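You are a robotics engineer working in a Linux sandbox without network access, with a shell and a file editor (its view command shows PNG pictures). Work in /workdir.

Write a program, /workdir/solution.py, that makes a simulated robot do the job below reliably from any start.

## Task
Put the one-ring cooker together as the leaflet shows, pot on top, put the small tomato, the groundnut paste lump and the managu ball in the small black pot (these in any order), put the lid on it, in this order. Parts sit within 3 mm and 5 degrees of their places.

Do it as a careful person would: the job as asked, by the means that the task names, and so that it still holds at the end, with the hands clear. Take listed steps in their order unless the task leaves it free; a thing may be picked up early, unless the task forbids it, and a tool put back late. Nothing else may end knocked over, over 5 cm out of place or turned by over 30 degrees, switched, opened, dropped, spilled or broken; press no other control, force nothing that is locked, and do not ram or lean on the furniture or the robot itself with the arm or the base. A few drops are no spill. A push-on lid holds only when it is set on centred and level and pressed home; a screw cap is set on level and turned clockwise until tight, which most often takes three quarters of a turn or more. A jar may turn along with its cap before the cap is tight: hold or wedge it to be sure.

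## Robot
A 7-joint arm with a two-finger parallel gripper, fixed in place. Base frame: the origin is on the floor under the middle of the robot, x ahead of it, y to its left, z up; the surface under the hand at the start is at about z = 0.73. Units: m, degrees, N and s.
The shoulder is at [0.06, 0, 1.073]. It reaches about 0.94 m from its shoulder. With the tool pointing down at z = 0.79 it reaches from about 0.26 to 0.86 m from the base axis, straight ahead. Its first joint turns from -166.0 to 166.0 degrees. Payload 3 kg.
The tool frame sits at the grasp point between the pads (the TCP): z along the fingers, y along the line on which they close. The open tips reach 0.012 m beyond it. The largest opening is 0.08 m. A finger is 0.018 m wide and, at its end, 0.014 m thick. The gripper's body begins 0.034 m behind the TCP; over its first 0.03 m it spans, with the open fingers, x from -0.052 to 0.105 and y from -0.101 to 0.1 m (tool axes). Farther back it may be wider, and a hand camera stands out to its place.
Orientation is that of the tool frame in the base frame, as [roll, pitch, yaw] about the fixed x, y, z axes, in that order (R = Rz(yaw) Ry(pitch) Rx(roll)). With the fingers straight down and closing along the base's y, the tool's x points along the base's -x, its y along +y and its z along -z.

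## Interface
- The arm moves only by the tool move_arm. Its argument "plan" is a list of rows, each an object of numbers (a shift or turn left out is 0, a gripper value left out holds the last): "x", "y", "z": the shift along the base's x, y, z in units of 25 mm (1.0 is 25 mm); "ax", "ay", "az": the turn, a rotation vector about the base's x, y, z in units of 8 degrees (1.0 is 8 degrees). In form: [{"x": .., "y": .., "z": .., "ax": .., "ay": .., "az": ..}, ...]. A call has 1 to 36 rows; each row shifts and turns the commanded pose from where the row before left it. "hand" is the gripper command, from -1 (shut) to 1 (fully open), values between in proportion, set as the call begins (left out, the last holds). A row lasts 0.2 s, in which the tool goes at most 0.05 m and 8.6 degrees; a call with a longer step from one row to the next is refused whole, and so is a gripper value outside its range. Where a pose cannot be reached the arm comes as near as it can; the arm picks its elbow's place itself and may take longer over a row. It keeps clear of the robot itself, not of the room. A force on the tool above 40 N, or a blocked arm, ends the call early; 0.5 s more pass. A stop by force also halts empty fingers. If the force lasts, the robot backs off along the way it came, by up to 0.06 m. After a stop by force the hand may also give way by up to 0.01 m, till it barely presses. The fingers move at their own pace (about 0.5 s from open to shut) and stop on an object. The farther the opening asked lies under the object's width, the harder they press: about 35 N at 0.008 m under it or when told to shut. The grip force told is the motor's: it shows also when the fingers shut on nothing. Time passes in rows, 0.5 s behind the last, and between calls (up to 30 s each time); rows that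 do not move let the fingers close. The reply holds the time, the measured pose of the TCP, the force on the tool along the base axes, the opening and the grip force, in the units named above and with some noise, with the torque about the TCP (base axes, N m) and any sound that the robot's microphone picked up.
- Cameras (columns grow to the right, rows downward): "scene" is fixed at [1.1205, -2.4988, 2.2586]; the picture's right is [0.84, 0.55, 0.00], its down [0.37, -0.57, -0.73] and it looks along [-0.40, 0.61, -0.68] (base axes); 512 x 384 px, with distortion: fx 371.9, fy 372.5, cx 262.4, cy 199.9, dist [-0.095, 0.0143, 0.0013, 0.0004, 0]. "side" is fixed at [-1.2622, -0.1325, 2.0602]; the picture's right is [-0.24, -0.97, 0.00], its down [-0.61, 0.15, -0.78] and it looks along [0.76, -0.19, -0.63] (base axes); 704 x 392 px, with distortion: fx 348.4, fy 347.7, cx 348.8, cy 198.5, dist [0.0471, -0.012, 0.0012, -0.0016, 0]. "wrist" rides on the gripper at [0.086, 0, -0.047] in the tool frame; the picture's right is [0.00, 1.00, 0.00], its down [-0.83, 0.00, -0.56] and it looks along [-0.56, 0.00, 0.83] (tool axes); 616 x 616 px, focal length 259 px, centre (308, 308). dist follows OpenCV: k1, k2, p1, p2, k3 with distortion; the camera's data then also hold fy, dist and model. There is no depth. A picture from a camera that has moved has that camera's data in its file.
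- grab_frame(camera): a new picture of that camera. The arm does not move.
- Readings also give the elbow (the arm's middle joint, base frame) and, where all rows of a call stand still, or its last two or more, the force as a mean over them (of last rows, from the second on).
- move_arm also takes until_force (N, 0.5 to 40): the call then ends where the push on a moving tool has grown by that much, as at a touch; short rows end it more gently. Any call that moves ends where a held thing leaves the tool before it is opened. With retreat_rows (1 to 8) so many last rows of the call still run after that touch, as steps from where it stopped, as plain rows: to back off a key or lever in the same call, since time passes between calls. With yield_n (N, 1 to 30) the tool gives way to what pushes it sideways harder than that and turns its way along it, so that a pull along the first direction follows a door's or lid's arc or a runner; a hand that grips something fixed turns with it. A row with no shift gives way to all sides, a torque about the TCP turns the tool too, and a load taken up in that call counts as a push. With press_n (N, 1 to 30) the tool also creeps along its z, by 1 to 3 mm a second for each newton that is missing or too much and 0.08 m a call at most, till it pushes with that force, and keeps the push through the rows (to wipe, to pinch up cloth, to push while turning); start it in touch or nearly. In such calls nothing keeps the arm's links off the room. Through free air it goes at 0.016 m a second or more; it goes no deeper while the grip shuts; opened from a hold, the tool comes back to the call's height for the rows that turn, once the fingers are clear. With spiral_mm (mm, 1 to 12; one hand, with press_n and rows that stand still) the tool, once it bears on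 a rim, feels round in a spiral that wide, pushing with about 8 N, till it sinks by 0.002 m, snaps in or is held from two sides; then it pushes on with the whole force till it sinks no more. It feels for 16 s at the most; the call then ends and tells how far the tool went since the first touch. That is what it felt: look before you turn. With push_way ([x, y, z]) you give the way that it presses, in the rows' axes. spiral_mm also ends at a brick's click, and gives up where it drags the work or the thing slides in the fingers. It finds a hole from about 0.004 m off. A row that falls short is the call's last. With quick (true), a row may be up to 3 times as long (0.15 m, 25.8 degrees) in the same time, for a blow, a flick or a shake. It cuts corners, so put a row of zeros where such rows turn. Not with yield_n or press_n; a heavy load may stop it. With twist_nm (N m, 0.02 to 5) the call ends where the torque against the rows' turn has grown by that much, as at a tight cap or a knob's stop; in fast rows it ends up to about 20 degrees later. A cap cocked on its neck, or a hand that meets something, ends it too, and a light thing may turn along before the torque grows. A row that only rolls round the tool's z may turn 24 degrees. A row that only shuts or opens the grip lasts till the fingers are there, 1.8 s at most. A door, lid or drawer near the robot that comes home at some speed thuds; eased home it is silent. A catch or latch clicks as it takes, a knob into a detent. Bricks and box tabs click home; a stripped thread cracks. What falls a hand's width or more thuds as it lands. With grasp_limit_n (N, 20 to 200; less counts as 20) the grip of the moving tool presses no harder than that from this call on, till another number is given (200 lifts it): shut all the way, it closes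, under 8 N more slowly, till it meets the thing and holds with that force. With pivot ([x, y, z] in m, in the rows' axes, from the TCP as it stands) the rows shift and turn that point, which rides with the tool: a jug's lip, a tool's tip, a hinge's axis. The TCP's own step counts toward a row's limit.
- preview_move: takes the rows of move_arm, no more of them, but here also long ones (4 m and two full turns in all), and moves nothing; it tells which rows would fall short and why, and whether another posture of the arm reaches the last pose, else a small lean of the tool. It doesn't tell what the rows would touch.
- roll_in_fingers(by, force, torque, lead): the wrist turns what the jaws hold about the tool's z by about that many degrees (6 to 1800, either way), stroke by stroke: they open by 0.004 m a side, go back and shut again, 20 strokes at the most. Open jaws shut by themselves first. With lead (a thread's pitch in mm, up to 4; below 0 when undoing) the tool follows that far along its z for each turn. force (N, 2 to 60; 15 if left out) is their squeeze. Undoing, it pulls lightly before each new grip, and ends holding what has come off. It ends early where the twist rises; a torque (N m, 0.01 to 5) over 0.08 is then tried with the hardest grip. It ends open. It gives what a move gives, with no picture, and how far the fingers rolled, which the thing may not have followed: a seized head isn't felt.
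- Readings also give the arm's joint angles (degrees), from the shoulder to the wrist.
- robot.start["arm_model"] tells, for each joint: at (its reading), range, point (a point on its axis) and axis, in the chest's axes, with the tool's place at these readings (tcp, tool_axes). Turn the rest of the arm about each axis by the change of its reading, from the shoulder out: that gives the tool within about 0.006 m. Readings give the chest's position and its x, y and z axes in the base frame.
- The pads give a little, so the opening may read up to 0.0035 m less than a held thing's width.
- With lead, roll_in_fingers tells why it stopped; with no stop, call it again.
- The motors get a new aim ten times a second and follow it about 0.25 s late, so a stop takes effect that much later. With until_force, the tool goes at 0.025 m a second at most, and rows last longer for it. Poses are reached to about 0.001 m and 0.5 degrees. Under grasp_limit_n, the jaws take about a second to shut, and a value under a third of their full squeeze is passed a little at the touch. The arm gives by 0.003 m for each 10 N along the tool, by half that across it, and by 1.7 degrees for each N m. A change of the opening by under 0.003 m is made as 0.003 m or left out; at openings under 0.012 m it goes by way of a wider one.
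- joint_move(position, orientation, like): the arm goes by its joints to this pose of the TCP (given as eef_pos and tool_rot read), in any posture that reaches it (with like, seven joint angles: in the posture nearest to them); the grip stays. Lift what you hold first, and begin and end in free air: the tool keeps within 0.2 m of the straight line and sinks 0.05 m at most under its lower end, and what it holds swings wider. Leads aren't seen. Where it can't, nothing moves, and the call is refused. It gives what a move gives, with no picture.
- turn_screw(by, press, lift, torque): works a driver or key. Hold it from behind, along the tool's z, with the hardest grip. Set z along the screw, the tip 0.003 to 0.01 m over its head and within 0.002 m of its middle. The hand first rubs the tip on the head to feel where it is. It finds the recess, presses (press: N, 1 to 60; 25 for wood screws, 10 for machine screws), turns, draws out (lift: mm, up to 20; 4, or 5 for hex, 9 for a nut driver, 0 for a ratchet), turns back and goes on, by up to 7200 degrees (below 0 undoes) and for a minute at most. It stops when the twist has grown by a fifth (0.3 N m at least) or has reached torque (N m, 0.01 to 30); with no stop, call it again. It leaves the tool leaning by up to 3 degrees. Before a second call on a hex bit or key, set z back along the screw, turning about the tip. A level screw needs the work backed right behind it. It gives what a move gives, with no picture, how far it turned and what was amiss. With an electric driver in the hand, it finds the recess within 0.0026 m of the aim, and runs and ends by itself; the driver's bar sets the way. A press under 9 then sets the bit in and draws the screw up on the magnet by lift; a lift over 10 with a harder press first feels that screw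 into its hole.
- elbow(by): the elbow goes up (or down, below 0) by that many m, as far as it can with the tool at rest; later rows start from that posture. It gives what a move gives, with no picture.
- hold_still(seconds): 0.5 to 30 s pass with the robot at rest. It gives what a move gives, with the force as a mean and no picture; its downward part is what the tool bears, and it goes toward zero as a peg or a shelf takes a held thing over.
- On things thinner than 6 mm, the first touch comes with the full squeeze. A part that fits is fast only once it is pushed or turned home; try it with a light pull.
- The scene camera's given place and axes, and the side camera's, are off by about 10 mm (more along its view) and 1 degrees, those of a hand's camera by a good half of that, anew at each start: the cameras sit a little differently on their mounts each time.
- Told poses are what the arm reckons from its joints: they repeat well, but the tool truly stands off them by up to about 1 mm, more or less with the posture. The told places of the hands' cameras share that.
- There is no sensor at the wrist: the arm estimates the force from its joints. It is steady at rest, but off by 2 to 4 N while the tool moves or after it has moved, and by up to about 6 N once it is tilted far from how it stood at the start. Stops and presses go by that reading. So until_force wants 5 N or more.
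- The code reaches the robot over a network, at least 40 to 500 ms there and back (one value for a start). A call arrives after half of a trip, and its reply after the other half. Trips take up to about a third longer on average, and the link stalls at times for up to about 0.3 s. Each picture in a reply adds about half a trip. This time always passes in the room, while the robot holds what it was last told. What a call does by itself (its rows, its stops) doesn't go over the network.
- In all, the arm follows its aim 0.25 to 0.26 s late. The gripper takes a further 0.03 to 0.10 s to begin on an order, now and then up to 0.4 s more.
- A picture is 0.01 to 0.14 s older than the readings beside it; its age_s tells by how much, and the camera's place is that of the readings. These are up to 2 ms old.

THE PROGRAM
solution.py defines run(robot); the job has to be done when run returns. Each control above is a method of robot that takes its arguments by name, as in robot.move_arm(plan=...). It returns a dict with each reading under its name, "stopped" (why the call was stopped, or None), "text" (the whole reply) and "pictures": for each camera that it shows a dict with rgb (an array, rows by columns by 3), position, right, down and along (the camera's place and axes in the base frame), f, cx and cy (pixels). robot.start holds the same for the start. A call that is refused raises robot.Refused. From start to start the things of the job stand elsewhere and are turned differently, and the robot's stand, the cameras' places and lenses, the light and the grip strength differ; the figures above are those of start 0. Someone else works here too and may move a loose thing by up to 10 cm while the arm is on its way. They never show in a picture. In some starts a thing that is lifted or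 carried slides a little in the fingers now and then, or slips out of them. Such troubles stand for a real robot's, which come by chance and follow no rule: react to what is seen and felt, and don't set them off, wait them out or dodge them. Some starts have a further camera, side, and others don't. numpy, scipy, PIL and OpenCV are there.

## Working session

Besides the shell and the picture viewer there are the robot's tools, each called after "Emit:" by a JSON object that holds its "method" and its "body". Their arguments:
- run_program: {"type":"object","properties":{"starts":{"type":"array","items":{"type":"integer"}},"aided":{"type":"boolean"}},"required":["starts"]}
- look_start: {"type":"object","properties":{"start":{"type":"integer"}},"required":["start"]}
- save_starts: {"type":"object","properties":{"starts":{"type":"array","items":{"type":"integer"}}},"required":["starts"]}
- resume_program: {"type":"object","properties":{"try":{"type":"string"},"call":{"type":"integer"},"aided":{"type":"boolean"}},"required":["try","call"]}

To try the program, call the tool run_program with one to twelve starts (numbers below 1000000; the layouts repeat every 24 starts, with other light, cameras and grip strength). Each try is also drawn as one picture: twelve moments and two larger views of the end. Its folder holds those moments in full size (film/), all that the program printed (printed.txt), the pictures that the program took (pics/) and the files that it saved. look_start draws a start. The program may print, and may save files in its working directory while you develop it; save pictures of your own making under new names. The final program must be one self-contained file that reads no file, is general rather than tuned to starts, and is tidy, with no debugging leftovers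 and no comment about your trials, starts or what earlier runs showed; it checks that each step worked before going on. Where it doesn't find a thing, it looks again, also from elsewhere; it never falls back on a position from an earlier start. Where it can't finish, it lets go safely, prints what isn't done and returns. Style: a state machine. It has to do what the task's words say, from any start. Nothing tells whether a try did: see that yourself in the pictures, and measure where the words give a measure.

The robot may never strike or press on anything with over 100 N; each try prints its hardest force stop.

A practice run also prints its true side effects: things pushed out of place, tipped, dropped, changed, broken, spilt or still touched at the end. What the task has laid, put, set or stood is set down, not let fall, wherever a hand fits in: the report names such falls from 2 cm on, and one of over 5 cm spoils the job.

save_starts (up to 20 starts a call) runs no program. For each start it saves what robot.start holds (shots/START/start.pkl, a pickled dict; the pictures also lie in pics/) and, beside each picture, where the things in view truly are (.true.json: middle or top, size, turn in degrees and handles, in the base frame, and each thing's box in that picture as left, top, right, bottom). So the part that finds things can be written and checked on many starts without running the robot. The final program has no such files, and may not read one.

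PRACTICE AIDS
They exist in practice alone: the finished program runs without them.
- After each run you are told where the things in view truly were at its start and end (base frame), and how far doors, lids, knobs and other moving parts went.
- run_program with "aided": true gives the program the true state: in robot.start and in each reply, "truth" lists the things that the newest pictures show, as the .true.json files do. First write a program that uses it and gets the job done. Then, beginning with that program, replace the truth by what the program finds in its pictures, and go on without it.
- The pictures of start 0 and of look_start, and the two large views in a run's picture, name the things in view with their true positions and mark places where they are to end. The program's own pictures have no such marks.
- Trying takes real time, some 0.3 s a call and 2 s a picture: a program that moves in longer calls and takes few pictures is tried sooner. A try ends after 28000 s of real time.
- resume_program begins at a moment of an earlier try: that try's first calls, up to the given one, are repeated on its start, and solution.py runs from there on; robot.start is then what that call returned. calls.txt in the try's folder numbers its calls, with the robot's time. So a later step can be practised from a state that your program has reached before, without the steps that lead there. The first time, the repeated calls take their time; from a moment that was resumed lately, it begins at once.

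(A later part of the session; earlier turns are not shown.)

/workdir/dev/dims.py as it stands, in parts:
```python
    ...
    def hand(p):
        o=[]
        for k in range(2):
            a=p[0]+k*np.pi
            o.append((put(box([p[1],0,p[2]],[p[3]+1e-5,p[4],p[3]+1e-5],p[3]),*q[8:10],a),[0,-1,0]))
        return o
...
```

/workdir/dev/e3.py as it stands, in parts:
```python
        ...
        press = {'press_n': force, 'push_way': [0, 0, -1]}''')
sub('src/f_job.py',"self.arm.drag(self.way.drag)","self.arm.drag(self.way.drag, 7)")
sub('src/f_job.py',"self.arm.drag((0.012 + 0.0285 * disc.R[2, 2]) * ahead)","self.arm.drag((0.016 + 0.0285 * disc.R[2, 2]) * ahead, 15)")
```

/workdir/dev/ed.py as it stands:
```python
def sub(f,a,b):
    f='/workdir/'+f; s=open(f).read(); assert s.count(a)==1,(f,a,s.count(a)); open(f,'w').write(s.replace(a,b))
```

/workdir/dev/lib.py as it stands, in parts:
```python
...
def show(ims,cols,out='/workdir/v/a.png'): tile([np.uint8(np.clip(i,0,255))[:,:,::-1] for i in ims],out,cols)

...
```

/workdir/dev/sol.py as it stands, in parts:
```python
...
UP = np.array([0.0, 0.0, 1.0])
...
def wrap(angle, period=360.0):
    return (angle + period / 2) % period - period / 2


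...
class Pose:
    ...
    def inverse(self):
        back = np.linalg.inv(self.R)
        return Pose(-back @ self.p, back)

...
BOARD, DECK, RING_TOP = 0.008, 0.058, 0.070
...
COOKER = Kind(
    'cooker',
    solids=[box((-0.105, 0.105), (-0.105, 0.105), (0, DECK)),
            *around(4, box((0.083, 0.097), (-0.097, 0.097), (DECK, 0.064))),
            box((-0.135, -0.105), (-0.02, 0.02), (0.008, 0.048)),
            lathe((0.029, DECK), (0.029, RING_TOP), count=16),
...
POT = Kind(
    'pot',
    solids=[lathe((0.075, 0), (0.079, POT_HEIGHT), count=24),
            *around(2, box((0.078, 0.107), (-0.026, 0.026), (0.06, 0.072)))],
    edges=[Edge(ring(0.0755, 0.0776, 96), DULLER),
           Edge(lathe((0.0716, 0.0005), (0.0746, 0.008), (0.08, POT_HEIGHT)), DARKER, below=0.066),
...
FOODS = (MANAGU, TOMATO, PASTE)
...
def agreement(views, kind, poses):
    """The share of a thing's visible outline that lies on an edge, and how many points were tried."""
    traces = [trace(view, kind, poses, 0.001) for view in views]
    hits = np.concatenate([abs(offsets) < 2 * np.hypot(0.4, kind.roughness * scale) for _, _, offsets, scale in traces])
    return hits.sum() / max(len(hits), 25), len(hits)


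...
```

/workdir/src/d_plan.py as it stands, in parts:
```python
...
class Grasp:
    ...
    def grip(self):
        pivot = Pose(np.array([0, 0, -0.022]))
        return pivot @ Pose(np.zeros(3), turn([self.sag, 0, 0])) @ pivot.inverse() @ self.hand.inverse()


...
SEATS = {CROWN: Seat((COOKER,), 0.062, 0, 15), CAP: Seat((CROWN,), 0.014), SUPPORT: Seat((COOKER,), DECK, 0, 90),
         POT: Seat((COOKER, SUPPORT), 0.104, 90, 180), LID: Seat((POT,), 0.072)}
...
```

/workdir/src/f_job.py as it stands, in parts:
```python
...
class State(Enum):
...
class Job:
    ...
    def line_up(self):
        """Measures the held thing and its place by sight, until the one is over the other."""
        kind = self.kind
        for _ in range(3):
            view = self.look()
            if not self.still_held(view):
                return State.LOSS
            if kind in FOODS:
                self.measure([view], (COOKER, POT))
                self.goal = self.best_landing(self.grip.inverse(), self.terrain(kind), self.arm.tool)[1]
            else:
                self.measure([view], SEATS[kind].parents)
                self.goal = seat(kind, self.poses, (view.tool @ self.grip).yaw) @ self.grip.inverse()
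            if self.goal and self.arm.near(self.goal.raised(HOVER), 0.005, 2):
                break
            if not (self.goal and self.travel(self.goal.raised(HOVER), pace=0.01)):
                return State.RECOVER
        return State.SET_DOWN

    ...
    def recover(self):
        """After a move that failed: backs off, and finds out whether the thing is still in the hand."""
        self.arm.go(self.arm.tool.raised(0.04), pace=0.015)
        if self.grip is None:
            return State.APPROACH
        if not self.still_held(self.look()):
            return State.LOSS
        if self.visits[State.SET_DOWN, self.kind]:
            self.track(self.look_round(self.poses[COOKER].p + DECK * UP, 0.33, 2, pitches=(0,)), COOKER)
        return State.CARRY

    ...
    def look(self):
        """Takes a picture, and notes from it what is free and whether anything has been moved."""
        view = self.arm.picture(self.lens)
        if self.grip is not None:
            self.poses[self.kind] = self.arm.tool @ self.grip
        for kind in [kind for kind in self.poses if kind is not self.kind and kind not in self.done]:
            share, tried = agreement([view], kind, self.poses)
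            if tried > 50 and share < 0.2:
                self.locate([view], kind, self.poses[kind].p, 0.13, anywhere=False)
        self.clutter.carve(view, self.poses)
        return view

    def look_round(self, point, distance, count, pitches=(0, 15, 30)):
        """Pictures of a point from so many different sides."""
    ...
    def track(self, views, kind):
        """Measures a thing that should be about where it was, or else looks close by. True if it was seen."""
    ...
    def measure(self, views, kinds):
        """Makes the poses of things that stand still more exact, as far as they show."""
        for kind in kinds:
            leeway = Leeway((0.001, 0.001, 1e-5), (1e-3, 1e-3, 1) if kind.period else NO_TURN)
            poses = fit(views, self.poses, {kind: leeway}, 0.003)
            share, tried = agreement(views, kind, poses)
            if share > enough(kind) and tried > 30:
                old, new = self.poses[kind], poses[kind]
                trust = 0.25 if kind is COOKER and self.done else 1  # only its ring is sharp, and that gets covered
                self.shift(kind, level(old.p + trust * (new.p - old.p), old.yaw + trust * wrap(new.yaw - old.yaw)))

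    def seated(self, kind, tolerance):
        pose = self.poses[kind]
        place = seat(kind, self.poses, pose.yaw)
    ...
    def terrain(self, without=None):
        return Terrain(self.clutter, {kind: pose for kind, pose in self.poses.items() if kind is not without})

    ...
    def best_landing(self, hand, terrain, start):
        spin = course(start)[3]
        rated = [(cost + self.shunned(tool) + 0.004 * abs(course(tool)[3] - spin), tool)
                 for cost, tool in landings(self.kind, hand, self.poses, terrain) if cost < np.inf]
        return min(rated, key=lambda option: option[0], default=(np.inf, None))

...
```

```bash
cd /workdir/dev; cat > e1.py <<'E'
from ed import sub
f='src/f_job.py'
sub(f,'''            if kind in FOODS:
                self.measure([view], (COOKER, POT))
                self.goal = self.best_landing(self.grip.inverse(), self.terrain(kind), self.arm.tool)[1]
            else:
                self.measure([view], SEATS[kind].parents)
                self.goal''','''            there = self.measure([view], (COOKER, POT) if kind in FOODS else SEATS[kind].parents)
            if not there and self.visits[State.LINE_UP, kind] == 1:
                return State.RECOVER
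            if kind in FOODS:
                self.goal = self.best_landing(self.grip.inverse(), self.terrain(kind), self.arm.tool)[1]
            else:
                self.goal''')
sub(f,'''        """After a move that failed: backs off, and finds out whether the thing is still in the hand."""''',
'''        """After a step that failed: backs off, and sees whether the thing is still held and the cooker still there."""''')
sub(f,'''        if self.visits[State.SET_DOWN, self.kind]:
            self.track(self.look_round(self.poses[COOKER].p + DECK * UP, 0.33, 2, pitches=(0,)), COOKER)
''','''        if self.visits[State.LINE_UP, self.kind]:
            views = self.look_round(self.poses[COOKER].p + DECK * UP, 0.33, 2, pitches=(0,))
            if agreement(views, COOKER, self.poses)[0] < 0.75:
                self.track(views, COOKER)
''')
sub(f,'''        for kind in [kind for kind in self.poses if kind is not self.kind and kind not in self.done]:
''','''        for kind in [kind for kind in self.poses if kind not in (COOKER, self.kind, *self.done)]:
''')
sub(f,'''        """Makes the poses of things that stand still more exact, as far as they show."""
        for kind in kinds:''','''        """Makes the poses of things that stand still more exact, as far as they show. False if one has gone."""
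        there = True
        for kind in kinds:''')
sub(f,'''old.yaw + trust * wrap(new.yaw - old.yaw)))
''','''old.yaw + trust * wrap(new.yaw - old.yaw)))
            there &= share > 0.5 or tried < 100
        return there
''')
E
python3 e1.py; cd ..; python3 dev/build.py; python3 -c "import solution"
```

```text
(no output)
```

Emit:
{"method": "run_program", "body": {"starts": [152], "aided": true}}

```text
start 152: the program ran to its end; ended at 561 s after 314 calls; force stops 0; side effects: none; picture: runs/083_start152/film.png
truly, at the start (base frame, m): burner crown middle [0.383, 0.757, 0.74], turned 158.0 degrees; little burner cap middle [0.473, 0.647, 0.737], turned -114.0 degrees; square pan support middle [0.325, 0.448, 0.753], turned -41.0 degrees; small black pot middle [0.578, 0.138, 0.769], turned -38.0 degrees; small tomato middle [0.476, 0.337, 0.757], turned -15.0 degrees; pot top [0.578, 0.138, 0.734], turned -38.0 degrees; groundnut paste lump middle [0.384, 0.206, 0.755], turned -125.0 degrees; managu ball middle [0.431, 0.273, 0.758], turned -125.0 degrees; steel pot lid middle [0.803, 0.364, 0.75], turned -137.0 degrees; prep board middle [0.43, 0.271, 0.734], turned -125.0 degrees; one-ring cooker middle [0.614, 0.515, 0.769], turned -45.0 degrees
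truly, at the end (base frame, m): burner crown middle [0.616, 0.516, 0.802], turned 101.0 degrees; square pan support middle [0.615, 0.516, 0.811], turned -45.0 degrees; small black pot middle [0.616, 0.516, 0.873], turned -47.0 degrees; small tomato middle [0.642, 0.506, 0.856], turned -43.0 degrees; pot top [0.616, 0.516, 0.838], turned -47.0 degrees; groundnut paste lump middle [0.61, 0.549, 0.855], turned -58.0 degrees; managu ball middle [0.588, 0.502, 0.858], turned -115.0 degrees; steel pot lid middle [0.616, 0.516, 0.926], turned -137.0 degrees; prep board middle [0.43, 0.271, 0.734], turned -125.0 degrees
done 8 calls 314 {'APPROACH:groundnut paste': 2, 'RECOVER:groundnut paste': 1}
```

Emit:
{"method": "run_program", "body": {"starts": [153,154,155,156,159,161,162,163,164,166,167,168], "aided": true}}

```text
start 153: the program ran to its end; ended at 657 s after 333 calls; force stops 0; side effects: none; picture: runs/084_start153/film.png
truly, at the start (base frame, m): burner crown middle [0.893, 0.273, 0.74], turned -89.0 degrees; little burner cap middle [0.787, 0.199, 0.737], turned -87.0 degrees; square pan support middle [0.54, 0.197, 0.753], turned -87.0 degrees; small black pot middle [0.526, -0.267, 0.769], turned -15.0 degrees; small tomato middle [0.548, 0.051, 0.757], turned 17.0 degrees; managu ball middle [0.544, -0.028, 0.758], turned -93.0 degrees; steel pot lid middle [0.79, -0.258, 0.75], turned -82.0 degrees; upper burr middle [0.565, 0.415, 0.74], turned -90.0 degrees; lower burr middle [0.565, 0.505, 0.737], turned -90.0 degrees; crank grip middle [0.655, 0.39, 0.758], turned -90.0 degrees; spacer collar middle [0.655, 0.455, 0.745], turned -90.0 degrees; feed worm middle [0.655, 0.518, 0.747], turned -90.0 degrees; spindle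 cap middle [0.73, 0.382, 0.74], turned -90.0 degrees; mill thumb nut middle [0.73, 0.447, 0.739], turned -90.0 degrees; bridge bar middle [0.565, 0.67, 0.737], turned -90.0 degrees; mill thumb nut middle [0.73, 0.515, 0.739], turned -90.0 degrees
truly, at the end (base frame, m): square pan support middle [0.749, -0.02, 0.811], turned -90.0 degrees; small black pot middle [0.749, -0.02, 0.873], turned -89.0 degrees; pot top [0.749, -0.02, 0.838], turned -89.0 degrees; managu ball middle [0.778, -0.031, 0.858], turned -74.0 degrees; steel pot lid middle [0.749, -0.02, 0.926], turned -82.0 degrees; prep board middle [0.544, -0.029, 0.734], turned -93.0 degrees; one-ring cooker middle [0.748, -0.02, 0.769], turned -90.0 degrees
done 8 calls 333 {'APPROACH:burner crown': 2, 'CARRY:burner crown': 2, 'RECOVER:burner crown': 1, 'SEARCH:burner crown': 1, 'APPROACH:burner cap': 3, 'SEARCH:burner cap': 1, 'APPROACH:managu ball': 2, 'RECOVER:managu ball': 1}

start 154: the program ran to its end; ended at 694 s after 369 calls; force stops 0; side effects: none; picture: runs/084_start154/film.png
truly, at the start (base frame, m): burner crown middle [0.676, -0.426, 0.74], turned -6.0 degrees; little burner cap middle [0.831, -0.415, 0.737], turned -60.0 degrees; square pan support middle [0.589, -0.261, 0.753], turned -131.0 degrees; small black pot middle [0.208, -0.566, 0.769], turned -54.0 degrees; small tomato middle [0.338, -0.274, 0.757], turned 32.0 degrees; pot top [0.208, -0.566, 0.734], turned -54.0 degrees; groundnut paste lump middle [0.369, -0.43, 0.755], turned -78.0 degrees; managu ball middle [0.353, -0.351, 0.758], turned -78.0 degrees; steel pot lid middle [0.362, -0.739, 0.75], turned -133.0 degrees; prep board middle [0.354, -0.352, 0.734], turned -78.0 degrees
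truly, at the end (base frame, m): burner crown middle [0.517, -0.545, 0.802], turned 60.0 degrees; little burner cap middle [0.517, -0.546, 0.813], turned -91.0 degrees; square pan support middle [0.517, -0.544, 0.811], turned -135.0 degrees; small black pot middle [0.518, -0.543, 0.873], turned 45.0 degrees; small tomato middle [0.528, -0.514, 0.857], turned 98.0 degrees; pot top [0.518, -0.543, 0.838], turned 45.0 degrees; groundnut paste lump middle [0.48, -0.53, 0.855], turned -52.0 degrees; managu ball middle [0.51, -0.57, 0.858], turned -101.0 degrees; steel pot lid middle [0.518, -0.543, 0.926], turned -133.0 degrees; prep board middle [0.354, -0.352, 0.734], turned -78.0 degrees; one-ring cooker middle [0.515, -0.543, 0.769], turned -135.0 degrees
done 8 calls 369 {'APPROACH:managu ball': 2, 'RECOVER:managu ball': 1}

start 155: the program ran to its end; ended at 906 s after 503 calls; force stops 0; side effects: none; picture: runs/084_start155/film.png
truly, at the start (base frame, m): burner crown middle [0.827, 0.094, 0.74], turned -151.0 degrees; little burner cap middle [0.763, 0.26, 0.737], turned 92.0 degrees; square pan support middle [0.568, 0.194, 0.753], turned 90.0 degrees; small black pot middle [0.474, -0.305, 0.769], turned 18.0 degrees; small tomato middle [0.52, -0.127, 0.757], turned -148.0 degrees; pot top [0.474, -0.305, 0.734], turned 18.0 degrees; groundnut paste lump middle [0.486, 0.029, 0.755], turned 102.0 degrees; managu ball middle [0.503, -0.05, 0.758], turned 102.0 degrees; steel pot lid middle [0.721, -0.319, 0.75], turned -92.0 degrees
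truly, at the end (base frame, m): burner crown middle [0.75, -0.069, 0.802], turned -120.0 degrees; little burner cap middle [0.75, -0.07, 0.813], turned 92.0 degrees; square pan support middle [0.75, -0.07, 0.811], turned 90.0 degrees; small black pot middle [0.751, -0.07, 0.873], turned 90.0 degrees; small tomato middle [0.771, -0.047, 0.856], turned -99.0 degrees; pot top [0.751, -0.07, 0.838], turned 90.0 degrees; groundnut paste lump middle [0.757, -0.1, 0.855], turned 21.0 degrees; managu ball middle [0.719, -0.065, 0.855], turned -59.0 degrees; steel pot lid middle [0.751, -0.07, 0.926], turned -92.0 degrees; prep board middle [0.502, -0.049, 0.734], turned 102.0 degrees; one-ring cooker middle [0.748, -0.07, 0.769], turned -90.0 degrees
done 8 calls 503 {'APPROACH:burner cap': 3, 'APPROACH:managu ball': 12, 'RECOVER:managu ball': 3, 'CARRY:managu ball': 2, 'SEARCH:managu ball': 4}

start 156: the program ran to its end; ended at 556 s after 258 calls; force stops 1, the hardest at 40 N; side effects: none; picture: runs/084_start156/film.png
truly, at the start (base frame, m): burner crown middle [0.665, -0.447, 0.74], turned -179.0 degrees; little burner cap middle [0.822, -0.42, 0.737], turned 158.0 degrees; square pan support middle [0.446, -0.191, 0.753], turned 138.0 degrees; small black pot middle [0.195, -0.592, 0.769], turned 163.0 degrees; small tomato middle [0.262, -0.271, 0.757], turned 31.0 degrees; groundnut paste lump middle [0.292, -0.428, 0.755], turned -79.0 degrees; managu ball middle [0.277, -0.348, 0.758], turned -79.0 degrees; steel pot lid middle [0.391, -0.747, 0.75], turned -135.0 degrees; upper burr middle [0.693, -0.106, 0.74], turned -135.0 degrees; crank grip middle [0.739, -0.187, 0.758], turned -135.0 degrees; lower burr middle [0.757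, -0.042, 0.737], turned -135.0 degrees
truly, at the end (base frame, m): burner crown middle [0.517, -0.545, 0.802], turned -135.0 degrees; little burner cap middle [0.517, -0.546, 0.813], turned 128.0 degrees; square pan support middle [0.639, -0.356, 0.753], turned 104.0 degrees; small black pot middle [0.195, -0.592, 0.769], turned 163.0 degrees; small tomato middle [0.262, -0.271, 0.757], turned 31.0 degrees; groundnut paste lump middle [0.292, -0.428, 0.755], turned -79.0 degrees; managu ball middle [0.277, -0.348, 0.758], turned -79.0 degrees; steel pot lid middle [0.391, -0.747, 0.75], turned -135.0 degrees; upper burr middle [0.693, -0.106, 0.74], turned -135.0 degrees; crank grip middle [0.739, -0.187, 0.758], turned -135.0 degrees
done 2 calls 258 {'APPROACH:burner cap': 3, 'SEARCH:burner cap': 2, 'CARRY:pan support': 13, 'RECOVER:pan support': 12}

start 159: the program ran to its end; ended at 550 s after 286 calls; force stops 0; side effects: none; picture: runs/084_start159/film.png
truly, at the start (base frame, m): burner crown middle [0.795, 0.15, 0.74], turned 148.0 degrees; little burner cap middle [0.771, 0.286, 0.737], turned -57.0 degrees; square pan support middle [0.479, 0.243, 0.753], turned 42.0 degrees; small black pot middle [0.447, -0.234, 0.769], turned -175.0 degrees; small tomato middle [0.416, -0.066, 0.757], turned 161.0 degrees; pot top [0.447, -0.234, 0.734], turned -175.0 degrees; groundnut paste lump middle [0.518, 0.057, 0.755], turned 51.0 degrees; managu ball middle [0.466, -0.006, 0.758], turned 51.0 degrees; steel pot lid middle [0.745, -0.261, 0.75], turned -94.0 degrees; prep board middle [0.467, -0.005, 0.734], turned 51.0 degrees; one-ring cooker middle [0.748, -0.02, 0.769], turned -90.0 degrees
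truly, at the end (base frame, m): burner crown middle [0.75, -0.02, 0.802], turned 150.0 degrees; little burner cap middle [0.75, -0.019, 0.813], turned -57.0 degrees; square pan support middle [0.751, -0.02, 0.811], turned 0.0 degrees; small black pot middle [0.75, -0.02, 0.873], turned -90.0 degrees; small tomato middle [0.761, -0.05, 0.856], turned 91.0 degrees; pot top [0.75, -0.02, 0.838], turned -90.0 degrees; groundnut paste lump middle [0.721, -0.015, 0.855], turned 40.0 degrees; managu ball middle [0.773, 0.005, 0.858], turned 91.0 degrees; steel pot lid middle [0.75, -0.02, 0.926], turned -94.0 degrees; prep board middle [0.467, -0.005, 0.734], turned 50.0 degrees; one-ring cooker middle [0.748, -0.02, 0.769], turned -90.0 degrees
done 8 calls 286 {}

start 161: the program ran to its end; ended at 613 s after 298 calls; force stops 0; side effects: none; picture: runs/084_start161/film.png
truly, at the start (base frame, m): burner crown middle [0.792, 0.428, 0.74], turned 14.0 degrees; little burner cap middle [0.772, 0.312, 0.737], turned -23.0 degrees; square pan support middle [0.587, 0.348, 0.753], turned 94.0 degrees; small black pot middle [0.455, -0.204, 0.769], turned 101.0 degrees; small tomato middle [0.539, 0.171, 0.757], turned 24.0 degrees; pot top [0.455, -0.204, 0.734], turned 101.0 degrees; groundnut paste lump middle [0.551, 0.012, 0.755], turned -86.0 degrees; managu ball middle [0.545, 0.092, 0.758], turned -86.0 degrees; steel pot lid middle [0.77, -0.206, 0.75], turned 66.0 degrees; prep board middle [0.546, 0.091, 0.734], turned -86.0 degrees; one-ring cooker middle [0.748, 0.08, 0.769], turned -90.0 degrees
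truly, at the end (base frame, m): burner crown middle [0.751, 0.08, 0.802], turned -46.0 degrees; little burner cap middle [0.751, 0.08, 0.813], turned -23.0 degrees; square pan support middle [0.75, 0.08, 0.811], turned 90.0 degrees; small black pot middle [0.75, 0.08, 0.873], turned 89.0 degrees; small tomato middle [0.724, 0.102, 0.857], turned 24.0 degrees; pot top [0.75, 0.08, 0.838], turned 89.0 degrees; groundnut paste lump middle [0.744, 0.049, 0.855], turned -5.0 degrees; managu ball middle [0.781, 0.091, 0.858], turned -105.0 degrees; steel pot lid middle [0.75, 0.08, 0.926], turned 67.0 degrees; prep board middle [0.546, 0.091, 0.734], turned -86.0 degrees; one-ring cooker middle [0.748, 0.08, 0.769], turned -90.0 degrees
done 8 calls 298 {'APPROACH:tomato': 2, 'RECOVER:tomato': 1}

start 162: the program ran to its end; ended at 655 s after 348 calls; force stops 0; side effects: none; picture: runs/084_start162/film.png
truly, at the start (base frame, m): burner crown middle [0.568, 0.548, 0.74], turned 37.0 degrees; little burner cap middle [0.524, 0.731, 0.737], turned -97.0 degrees; square pan support middle [0.367, 0.482, 0.753], turned 80.0 degrees; small black pot middle [0.697, 0.093, 0.769], turned -138.0 degrees; small tomato middle [0.521, 0.351, 0.757], turned -18.0 degrees; groundnut paste lump middle [0.422, 0.225, 0.755], turned -128.0 degrees; managu ball middle [0.472, 0.289, 0.758], turned -128.0 degrees; steel pot lid middle [0.867, 0.316, 0.75], turned -37.0 degrees; prep board middle [0.472, 0.288, 0.734], turned -128.0 degrees; crank grip middle [0.329, 0.668, 0.758], turned -45.0 degrees; upper burr middle [0.248, 0.622, 0.74], turned -45.0 degrees; one-ring cooker middle [0.685, 0.444, 0.769], turned -45.0 degrees; spindle cap middle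 [0.388, 0.716, 0.74], turned -45.0 degrees
truly, at the end (base frame, m): burner crown middle [0.686, 0.445, 0.802], turned 116.0 degrees; little burner cap middle [0.687, 0.444, 0.813], turned -157.0 degrees; square pan support middle [0.688, 0.445, 0.811], turned 45.0 degrees; small black pot middle [0.687, 0.445, 0.873], turned -45.0 degrees; small tomato middle [0.713, 0.436, 0.857], turned -84.0 degrees; pot top [0.687, 0.445, 0.838], turned -45.0 degrees; groundnut paste lump middle [0.681, 0.478, 0.855], turned -30.0 degrees; managu ball middle [0.661, 0.429, 0.858], turned -108.0 degrees; steel pot lid middle [0.687, 0.445, 0.926], turned -38.0 degrees; prep board middle [0.472, 0.288, 0.734], turned -128.0 degrees
done 8 calls 348 {'APPROACH:tomato': 2, 'RECOVER:tomato': 1, 'APPROACH:lid': 3, 'NUDGE:lid': 1}

start 163: the program ran to its end; ended at 567 s after 291 calls; force stops 0; side effects: none; picture: runs/084_start163/film.png
truly, at the start (base frame, m): burner crown middle [0.499, 0.651, 0.74], turned 138.0 degrees; little burner cap middle [0.402, 0.739, 0.737], turned -176.0 degrees; square pan support middle [0.295, 0.546, 0.753], turned -52.0 degrees; small black pot middle [0.657, 0.203, 0.769], turned -148.0 degrees; small tomato middle [0.445, 0.242, 0.757], turned -130.0 degrees; groundnut paste lump middle [0.365, 0.38, 0.755], turned 120.0 degrees; managu ball middle [0.405, 0.31, 0.758], turned 120.0 degrees; steel pot lid middle [0.817, 0.376, 0.75], turned -51.0 degrees; upper burr middle [0.177, 0.693, 0.74], turned -45.0 degrees; crank grip middle [0.258, 0.739, 0.758], turned -45.0 degrees; lower burr middle [0.113, 0.757, 0.737], turned -45.0 degrees; prep board middle [0.405, 0.311, 0.734], turned 120.0 degrees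; spacer collar middle [0.212, 0.785, 0.745], turned -45.0 degrees
truly, at the end (base frame, m): square pan support middle [0.615, 0.517, 0.811], turned -45.0 degrees; small black pot middle [0.615, 0.516, 0.873], turned -45.0 degrees; small tomato middle [0.644, 0.507, 0.856], turned -143.0 degrees; pot top [0.615, 0.516, 0.838], turned -45.0 degrees; groundnut paste lump middle [0.609, 0.55, 0.855], turned -140.0 degrees; managu ball middle [0.589, 0.5, 0.858], turned -180.0 degrees; steel pot lid middle [0.614, 0.516, 0.926], turned -66.0 degrees; prep board middle [0.405, 0.311, 0.734], turned 120.0 degrees
done 8 calls 291 {'APPROACH:pot': 2}

start 164: the program ran to its end; ended at 572 s after 267 calls; force stops 0; side effects: none; picture: runs/084_start164/film.png
truly, at the start (base frame, m): burner crown middle [0.687, 0.291, 0.74], turned 147.0 degrees; little burner cap middle [0.793, 0.352, 0.737], turned 59.0 degrees; square pan support middle [0.463, 0.347, 0.753], turned 118.0 degrees; small black pot middle [0.553, -0.189, 0.769], turned -53.0 degrees; small tomato middle [0.542, 0.158, 0.757], turned 30.0 degrees; pot top [0.553, -0.189, 0.734], turned -53.0 degrees; groundnut paste lump middle [0.57, 0.001, 0.755], turned -80.0 degrees; managu ball middle [0.556, 0.081, 0.758], turned -80.0 degrees; steel pot lid middle [0.796, -0.149, 0.75], turned -94.0 degrees; prep board middle [0.556, 0.08, 0.734], turned -80.0 degrees; upper burr middle [0.565, 0.515, 0.74], turned -90.0 degrees; crank grip middle [0.655, 0.49, 0.758], turned -90.0 degrees
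truly, at the end (base frame, m): burner crown middle [0.751, 0.08, 0.802], turned 150.0 degrees; little burner cap middle [0.751, 0.08, 0.813], turned 58.0 degrees; square pan support middle [0.751, 0.079, 0.811], turned 90.0 degrees; small black pot middle [0.75, 0.08, 0.873], turned -90.0 degrees; small tomato middle [0.762, 0.108, 0.856], turned 100.0 degrees; pot top [0.75, 0.08, 0.838], turned -90.0 degrees; groundnut paste lump middle [0.715, 0.074, 0.855], turned -79.0 degrees; managu ball middle [0.77, 0.056, 0.858], turned -100.0 degrees; steel pot lid middle [0.75, 0.08, 0.926], turned -94.0 degrees; prep board middle [0.556, 0.08, 0.734], turned -80.0 degrees; one-ring cooker middle [0.748, 0.08, 0.769], turned -90.0 degrees
done 8 calls 267 {}

start 166: the program ran to its end; ended at 801 s after 398 calls; force stops 0; side effects: mg tomato broken; picture: runs/084_start166/film.png
truly, at the start (base frame, m): burner crown middle [0.802, 0.169, 0.74], turned 13.0 degrees; little burner cap middle [0.876, 0.263, 0.737], turned -110.0 degrees; square pan support middle [0.539, 0.237, 0.753], turned -143.0 degrees; small black pot middle [0.51, -0.288, 0.769], turned 151.0 degrees; small tomato middle [0.523, 0.063, 0.757], turned 20.0 degrees; pot top [0.51, -0.288, 0.734], turned 151.0 degrees; groundnut paste lump middle [0.523, -0.097, 0.755], turned -90.0 degrees; managu ball middle [0.523, -0.016, 0.758], turned -90.0 degrees; steel pot lid middle [0.776, -0.258, 0.75], turned -103.0 degrees; prep board middle [0.523, -0.017, 0.734], turned -90.0 degrees; one-ring cooker middle [0.748, -0.02, 0.769], turned -90.0 degrees
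truly, at the end (base frame, m): square pan support middle [0.751, -0.02, 0.811], turned 180.0 degrees; small black pot middle [0.75, -0.02, 0.873], turned 91.0 degrees; small tomato middle [0.779, -0.037, 0.857], turned -9.0 degrees; pot top [0.75, -0.02, 0.838], turned 91.0 degrees; groundnut paste lump middle [0.728, -0.04, 0.855], turned -51.0 degrees; managu ball middle [0.751, 0.01, 0.858], turned -85.0 degrees; steel pot lid middle [0.751, -0.02, 0.926], turned -102.0 degrees; prep board middle [0.523, -0.017, 0.734], turned -90.0 degrees; one-ring cooker middle [0.748, -0.02, 0.769], turned -90.0 degrees
done 8 calls 398 {'APPROACH:pot': 2, 'CARRY:pot': 2, 'VERIFY:pot': 2, 'APPROACH:managu ball': 2, 'RECOVER:managu ball': 1}

start 167: the program ran to its end; ended at 518 s after 268 calls; force stops 0; side effects: none; picture: runs/084_start167/film.png
truly, at the start (base frame, m): burner crown middle [0.49, 0.382, 0.74], turned 150.0 degrees; little burner cap middle [0.515, 0.73, 0.737], turned 157.0 degrees; square pan support middle [0.353, 0.611, 0.753], turned -39.0 degrees; small black pot middle [0.613, 0.118, 0.769], turned 101.0 degrees; small tomato middle [0.266, 0.431, 0.757], turned 71.0 degrees; pot top [0.613, 0.118, 0.734], turned 101.0 degrees; groundnut paste lump middle [0.39, 0.33, 0.755], turned -39.0 degrees; managu ball middle [0.328, 0.381, 0.758], turned -39.0 degrees; steel pot lid middle [0.788, 0.312, 0.75], turned -61.0 degrees; prep board middle [0.329, 0.38, 0.734], turned -39.0 degrees; one-ring cooker middle [0.614, 0.515, 0.769], turned -45.0 degrees
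truly, at the end (base frame, m): burner crown middle [0.616, 0.517, 0.802], turned 135.0 degrees; little burner cap middle [0.617, 0.517, 0.813], turned 157.0 degrees; square pan support middle [0.616, 0.516, 0.811], turned -45.0 degrees; small black pot middle [0.616, 0.516, 0.873], turned 135.0 degrees; small tomato middle [0.58, 0.52, 0.856], turned 61.0 degrees; pot top [0.616, 0.516, 0.838], turned 135.0 degrees; groundnut paste lump middle [0.636, 0.548, 0.855], turned 29.0 degrees; managu ball middle [0.625, 0.488, 0.858], turned -29.0 degrees; steel pot lid middle [0.616, 0.516, 0.926], turned -61.0 degrees; prep board middle [0.329, 0.38, 0.734], turned -39.0 degrees
done 8 calls 268 {'APPROACH:burner crown': 2}

start 168: the program ran to its end; ended at 807 s after 427 calls; force stops 0; side effects: none; picture: runs/084_start168/film.png
truly, at the start (base frame, m): burner crown middle [0.475, 0.778, 0.74], turned -135.0 degrees; little burner cap middle [0.527, 0.655, 0.737], turned 170.0 degrees; square pan support middle [0.329, 0.622, 0.753], turned -47.0 degrees; small black pot middle [0.599, 0.197, 0.769], turned -44.0 degrees; small tomato middle [0.39, 0.244, 0.757], turned -159.0 degrees; pot top [0.599, 0.197, 0.734], turned -44.0 degrees; groundnut paste lump middle [0.389, 0.404, 0.755], turned 91.0 degrees; managu ball middle [0.39, 0.323, 0.758], turned 91.0 degrees; steel pot lid middle [0.768, 0.343, 0.75], turned 123.0 degrees; prep board middle [0.389, 0.324, 0.734], turned 91.0 degrees; one-ring cooker middle [0.614, 0.515, 0.769], turned -45.0 degrees
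truly, at the end (base frame, m): burner crown middle [0.616, 0.516, 0.802], turned -150.0 degrees; square pan support middle [0.615, 0.516, 0.811], turned -45.0 degrees; small black pot middle [0.615, 0.517, 0.873], turned -45.0 degrees; small tomato middle [0.589, 0.538, 0.856], turned -73.0 degrees; pot top [0.615, 0.517, 0.838], turned -45.0 degrees; groundnut paste lump middle [0.645, 0.533, 0.855], turned 121.0 degrees; managu ball middle [0.615, 0.49, 0.858], turned 124.0 degrees; steel pot lid middle [0.614, 0.517, 0.926], turned 123.0 degrees; prep board middle [0.389, 0.324, 0.734], turned 91.0 degrees
done 8 calls 427 {'APPROACH:pan support': 2, 'CARRY:pan support': 2, 'RECOVER:pan support': 1, 'SEARCH:pan support': 1, 'APPROACH:managu ball': 2, 'CARRY:managu ball': 2, 'RECOVER:managu ball': 1, 'SEARCH:managu ball': 1, 'APPROACH:tomato': 3, 'RECOVER:tomato': 2}
```

```bash
cd /workdir; cat dev/lg.sh; awk '/== verify burner cap/{f=1} f' runs/084_start156/log.txt | head -75 | cut -c1-200
```

```text
#!/bin/bash
# lg.sh run:start from-pattern to-pattern [all]
d=$(printf "/workdir/runs/%03d_start%s" ${1%%:*} ${1##*:})
sed -n "/$2/,/$3/p" $d/log.txt | grep -v PIC | sed -e "s/STOP stopped in /STOP /; s/the force on the tool changed by as much as was.*/touch/; s/np.float64//; s/{'until_force': \(.\)}/uf\1/; s/{'hand': \([-0-9.]*\)}/h\1/" | if [ -n "$4" ]; then cat; else grep -v '^  #.*\]  $'; fi | cut -c1-165
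== verify burner cap -> CHOOSE cpu0.8
== choose pan support -> APPROACH cpu0.0
   plan ([-20.792, 0.447, 0.771, 47.523, 0.0, 0.0], 0.0, None) cpu0.2
  #86 203.1s n16 {'hand': -0.35} [0.4772, -0.1575, 0.871] s68 p-0.3 r-0.1 w0.0265 g0.1 F[1.7, -1.2, -1.1]    
  #87 PIC
   track pan support True [0.4464, -0.1923, 0.73] y47.5 t0.0 0.97/926 c0.84 err[0.4, -1.3, -0.0] dy-0.5 tt0
  #88 205.6s n6 {'hand': -0.35} [0.4769, -0.1568, 0.8111] s68 p-0.3 r-0.1 w0.0265 g0.0 F[1.2, -2.1, -0.9]    
  #89 PIC
   track pan support True [0.4465, -0.1924, 0.73] y47.5 t0.0 0.97/831 c0.84 err[0.5, -1.4, -0.0] dy-0.5 tt0
== approach pan support -> GRASP cpu1.0
  #90 209.5s n13 {'until_force': 8} [0.4777, -0.1575, 0.7706] s68 p0.3 r0.3 w0.0265 g0.1 F[0.7, 0.1, 2.3]    
  #91 210.7s n3  [0.4777, -0.1576, 0.7707] s68 p0.2 r-0.2 w0.0265 g0.1 F[1.3, -0.7, 0.7]    
  #92 212.0s n3  [0.4771, -0.1583, 0.7709] s68 p-0.3 r-0.1 w0.0265 g0.0 F[0.4, -1.0, 0.6]    
  #93 212.9s n8 {'hand': -1.0, 'grasp_limit_n': 100} [0.4772, -0.1583, 0.771] s68 p-0.3 r-0.0 w0.0059 g26.2 F[1.1, 0.9, -0.2] STOP stopped in row 1: the force on the tool passed its limit at 40 N (the
== grasp pan support -> CARRY cpu0.0
  #94 215.0s n7  [0.4767, -0.1579, 0.7912] s68 p-0.3 r-0.0 w0.006 g3.1 F[0.0, -0.5, -0.2]    
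  #95 219.4s n25  [0.5535, -0.4292, 0.8826] s87 p-0.3 r-0.4 w0.0057 g0.1 F[-1.1, 0.0, -0.8] STOP stopped in row 20: the held thing left the tool; the commanded pose is   
== carry pan support -> RECOVER cpu0.1
  #96 221.4s n6  [0.5535, -0.4294, 0.9228] s87 p-0.3 r-0.3 w0.0057 g0.0 F[1.8, -0.2, -0.1]    
  #97 PIC
   held True [0.5217, -0.4627, 0.8814] y45.6 t0.3 slid [0. 0. 0.] 0.05/616 c0.04 err[-117.2, -106.9, 151.4] dy31.6 tt0
== recover pan support -> CARRY cpu0.7
  #98 224.3s n7  [0.5535, -0.4294, 0.9428] s87 p-0.2 r-0.3 w0.0057 g0.0 F[1.1, 0.3, 0.2]    
  #99 228.5s n17  [0.5485, -0.5763, 0.8839] s5 p0.0 r-0.0 w0.0057 g0.1 F[0.1, -0.7, -1.8]    
  #100 229.8s n3  [0.5487, -0.5767, 0.879] s5 p0.0 r-0.0 w0.0057 g0.0 F[1.0, 0.9, 0.3]    
== carry pan support -> LINE_UP cpu0.1
  #101 PIC
   held True [0.5171, -0.5472, 0.8249] y-45.1 t0.5 slid [-2.  -1.7 13.3] 0.31/782 c0.14 err[-122.1, -191.0, 94.9] dy30.9 tt0
   measure cooker [0.5168, -0.5449, 0.73] y-45.1 t0.0 0.99/182 c0.68 err[0.4, -0.4, -0.0] dy-0.1 tt0
  #102 232.5s n5  [0.5483, -0.5753, 0.8918] s5 p0.5 r-0.1 w0.0057 g0.0 F[0.5, -1.7, 0.0]    
  #103 PIC
   held True [0.5174, -0.5468, 0.8274] y-45.2 t0.2 slid [-3.5 -2.  23.7] 0.31/798 c0.12 err[-121.7, -190.7, 97.4] dy30.8 tt0
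   measure cooker [0.5167, -0.5449, 0.73] y-45.1 t0.0 0.99/183 c0.69 err[0.3, -0.5, -0.0] dy-0.1 tt0
  #104 235.0s n5  [0.5479, -0.5733, 0.902] s5 p0.5 r-0.1 w0.0057 g0.1 F[-1.0, -1.2, -0.7]    
  #105 PIC
   held True [0.5183, -0.5441, 0.826] y-45.1 t0.3 slid [-4.  -0.7 35.3] 0.31/918 c0.09 err[-120.8, -188.1, 96.0] dy30.9 tt0
   measure cooker [0.5167, -0.545, 0.73] y-45.1 t0.0 1.00/85 c0.69 err[0.3, -0.6, -0.0] dy-0.1 tt0
  #106 237.6s n5  [0.5468, -0.574, 0.9142] s5 p1.0 r-0.1 w0.0057 g0.1 F[1.9, -1.9, 0.7]    
== line_up pan support -> SET_DOWN cpu2.2
  #107 240.3s n10 {'until_force': 12} [0.5466, -0.5742, 0.8757] s5 p0.5 r-0.1 w0.0057 g0.2 F[-0.5, -2.4, -0.4]    
  #108 245.6s n23 {'until_force': 5} [0.5466, -0.5744, 0.8546] s5 p0.5 r-0.1 w0.0057 g0.0 F[1.2, 0.4, -0.1]    
== set_down pan support -> RECOVER cpu0.0
  #109 247.5s n6  [0.5466, -0.5742, 0.8951] s5 p0.5 r-0.1 w0.0057 g0.0 F[-0.7, 0.4, -0.5]    
  #110 PIC
   held True [0.5168, -0.5451, 0.819] y-45.1 t0.3 slid [-4.  -0.7 35.3] 0.11/918 c0.09 err[-122.3, -189.1, 89.0] dy30.9 tt0
  #111 251.3s n9  [0.452, -0.4684, 1.0141] s0 p-0.1 r0.1 w0.0057 g0.1 F[0.9, 0.6, -0.1]    
  #112 PIC
  #113 255.3s n14  [0.4255, -0.5864, 1.0138] s83 p0.2 r0.2 w0.0057 g0.1 F[1.1, -0.8, -0.6]    
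  #114 PIC
== recover pan support -> CARRY cpu1.6
  #115 257.8s n7  [0.4259, -0.5864, 1.0337] s83 p0.2 r0.2 w0.0057 g0.0 F[-0.4, -2.0, -1.9]    
  #116 261.4s n14  [0.547, -0.574, 0.9176] s5 p0.9 r-0.1 w0.0057 g0.1 F[-0.1, -0.3, 0.4]    
  #117 262.3s n0 {'by': 0.2} [0.5471, -0.574, 0.9178] s5 p0.9 r-0.1 w0.0057 g0.2 F[-0.2, -0.3, 0.4]   el-13 
  #118 263.6s n3  [0.5472, -0.5742, 0.9141] s5 p0.4 r-0.0 w0.0057 g0.0 F[-0.5, 0.5, 1.1]    
== carry pan support -> LINE_UP cpu0.2
  #119 PIC
   held True [0.5174, -0.5451, 0.8381] y-45.0 t0.4 slid [-4.  -0.7 35.3] 0.16/918 c0.13 err[-121.7, -189.0, 108.1] dy31.0 tt0
   measure cooker [0.5167, -0.5451, 0.73] y-45.1 t0.0 1.00/285 c0.71 err[0.3, -0.6, -0.0] dy-0.1 tt0
== line_up pan support -> SET_DOWN cpu0.8
  #120 267.4s n10 {'until_force': 12} [0.5465, -0.5743, 0.8755] s5 p0.8 r0.2 w0.0057 g0.0 F[0.3, -0.6, -0.3]    
  #121 272.6s n23 {'until_force': 5} [0.5466, -0.5744, 0.8547] s5 p0.8 r0.2 w0.0057 g0.1 F[0.7, -1.1, -0.9]    
== set_down pan support -> RECOVER cpu0.0
  #122 274.5s n6  [0.547, -0.574, 0.8946] s5 p0.8 r0.2 w0.0057 g0.1 F[0.1, -1.2, -1.2]    
  #123 PIC
   held True [0.5167, -0.5448, 0.819] y-45.1 t0.1 slid [-4.  -0.7 35.3] 0.12/918 c0.09 err[-122.2, -188.8, 89.0] dy30.9 tt0
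  #124 278.2s n9  [0.4517, -0.4682, 1.0134] s-0 p0.3 r0.1 w0.0057 g0.0 F[2.9, 0.3, 1.4]    
  #125 PIC
  #126 282.4s n15  [0.4263, -0.5864, 1.0147] s83 p0.1 r0.1 w0.0057 g0.1 F[1.8, 0.5, -0.6]    
  #127 PIC
== recover pan support -> CARRY cpu1.5
  #128 284.8s n7  [0.4262, -0.5862, 1.0346] s83 p0.1 r0.1 w0.0057 g0.0 F[0.4, 1.4, -0.1]    
  #129 288.4s n14  [0.5467, -0.5745, 0.9173] s5 p0.6 r0.3 w0.0057 g0.1 F[-0.5, -0.1, 0.9]    
  #130 289.7s n0 {'by': 0.2} [0.5468, -0.5744, 0.9176] s5 p0.6 r0.3 w0.0057 g0.1 F[1.1, -0.3, 0.8]   el-5 
  #131 290.9s n3  [0.5466, -0.5746, 0.9142] s4 p0.5 r-0.2 w0.0057 g0.0 F[0.8, -1.1, 1.8]    
== carry pan support -> LINE_UP cpu0.2
```

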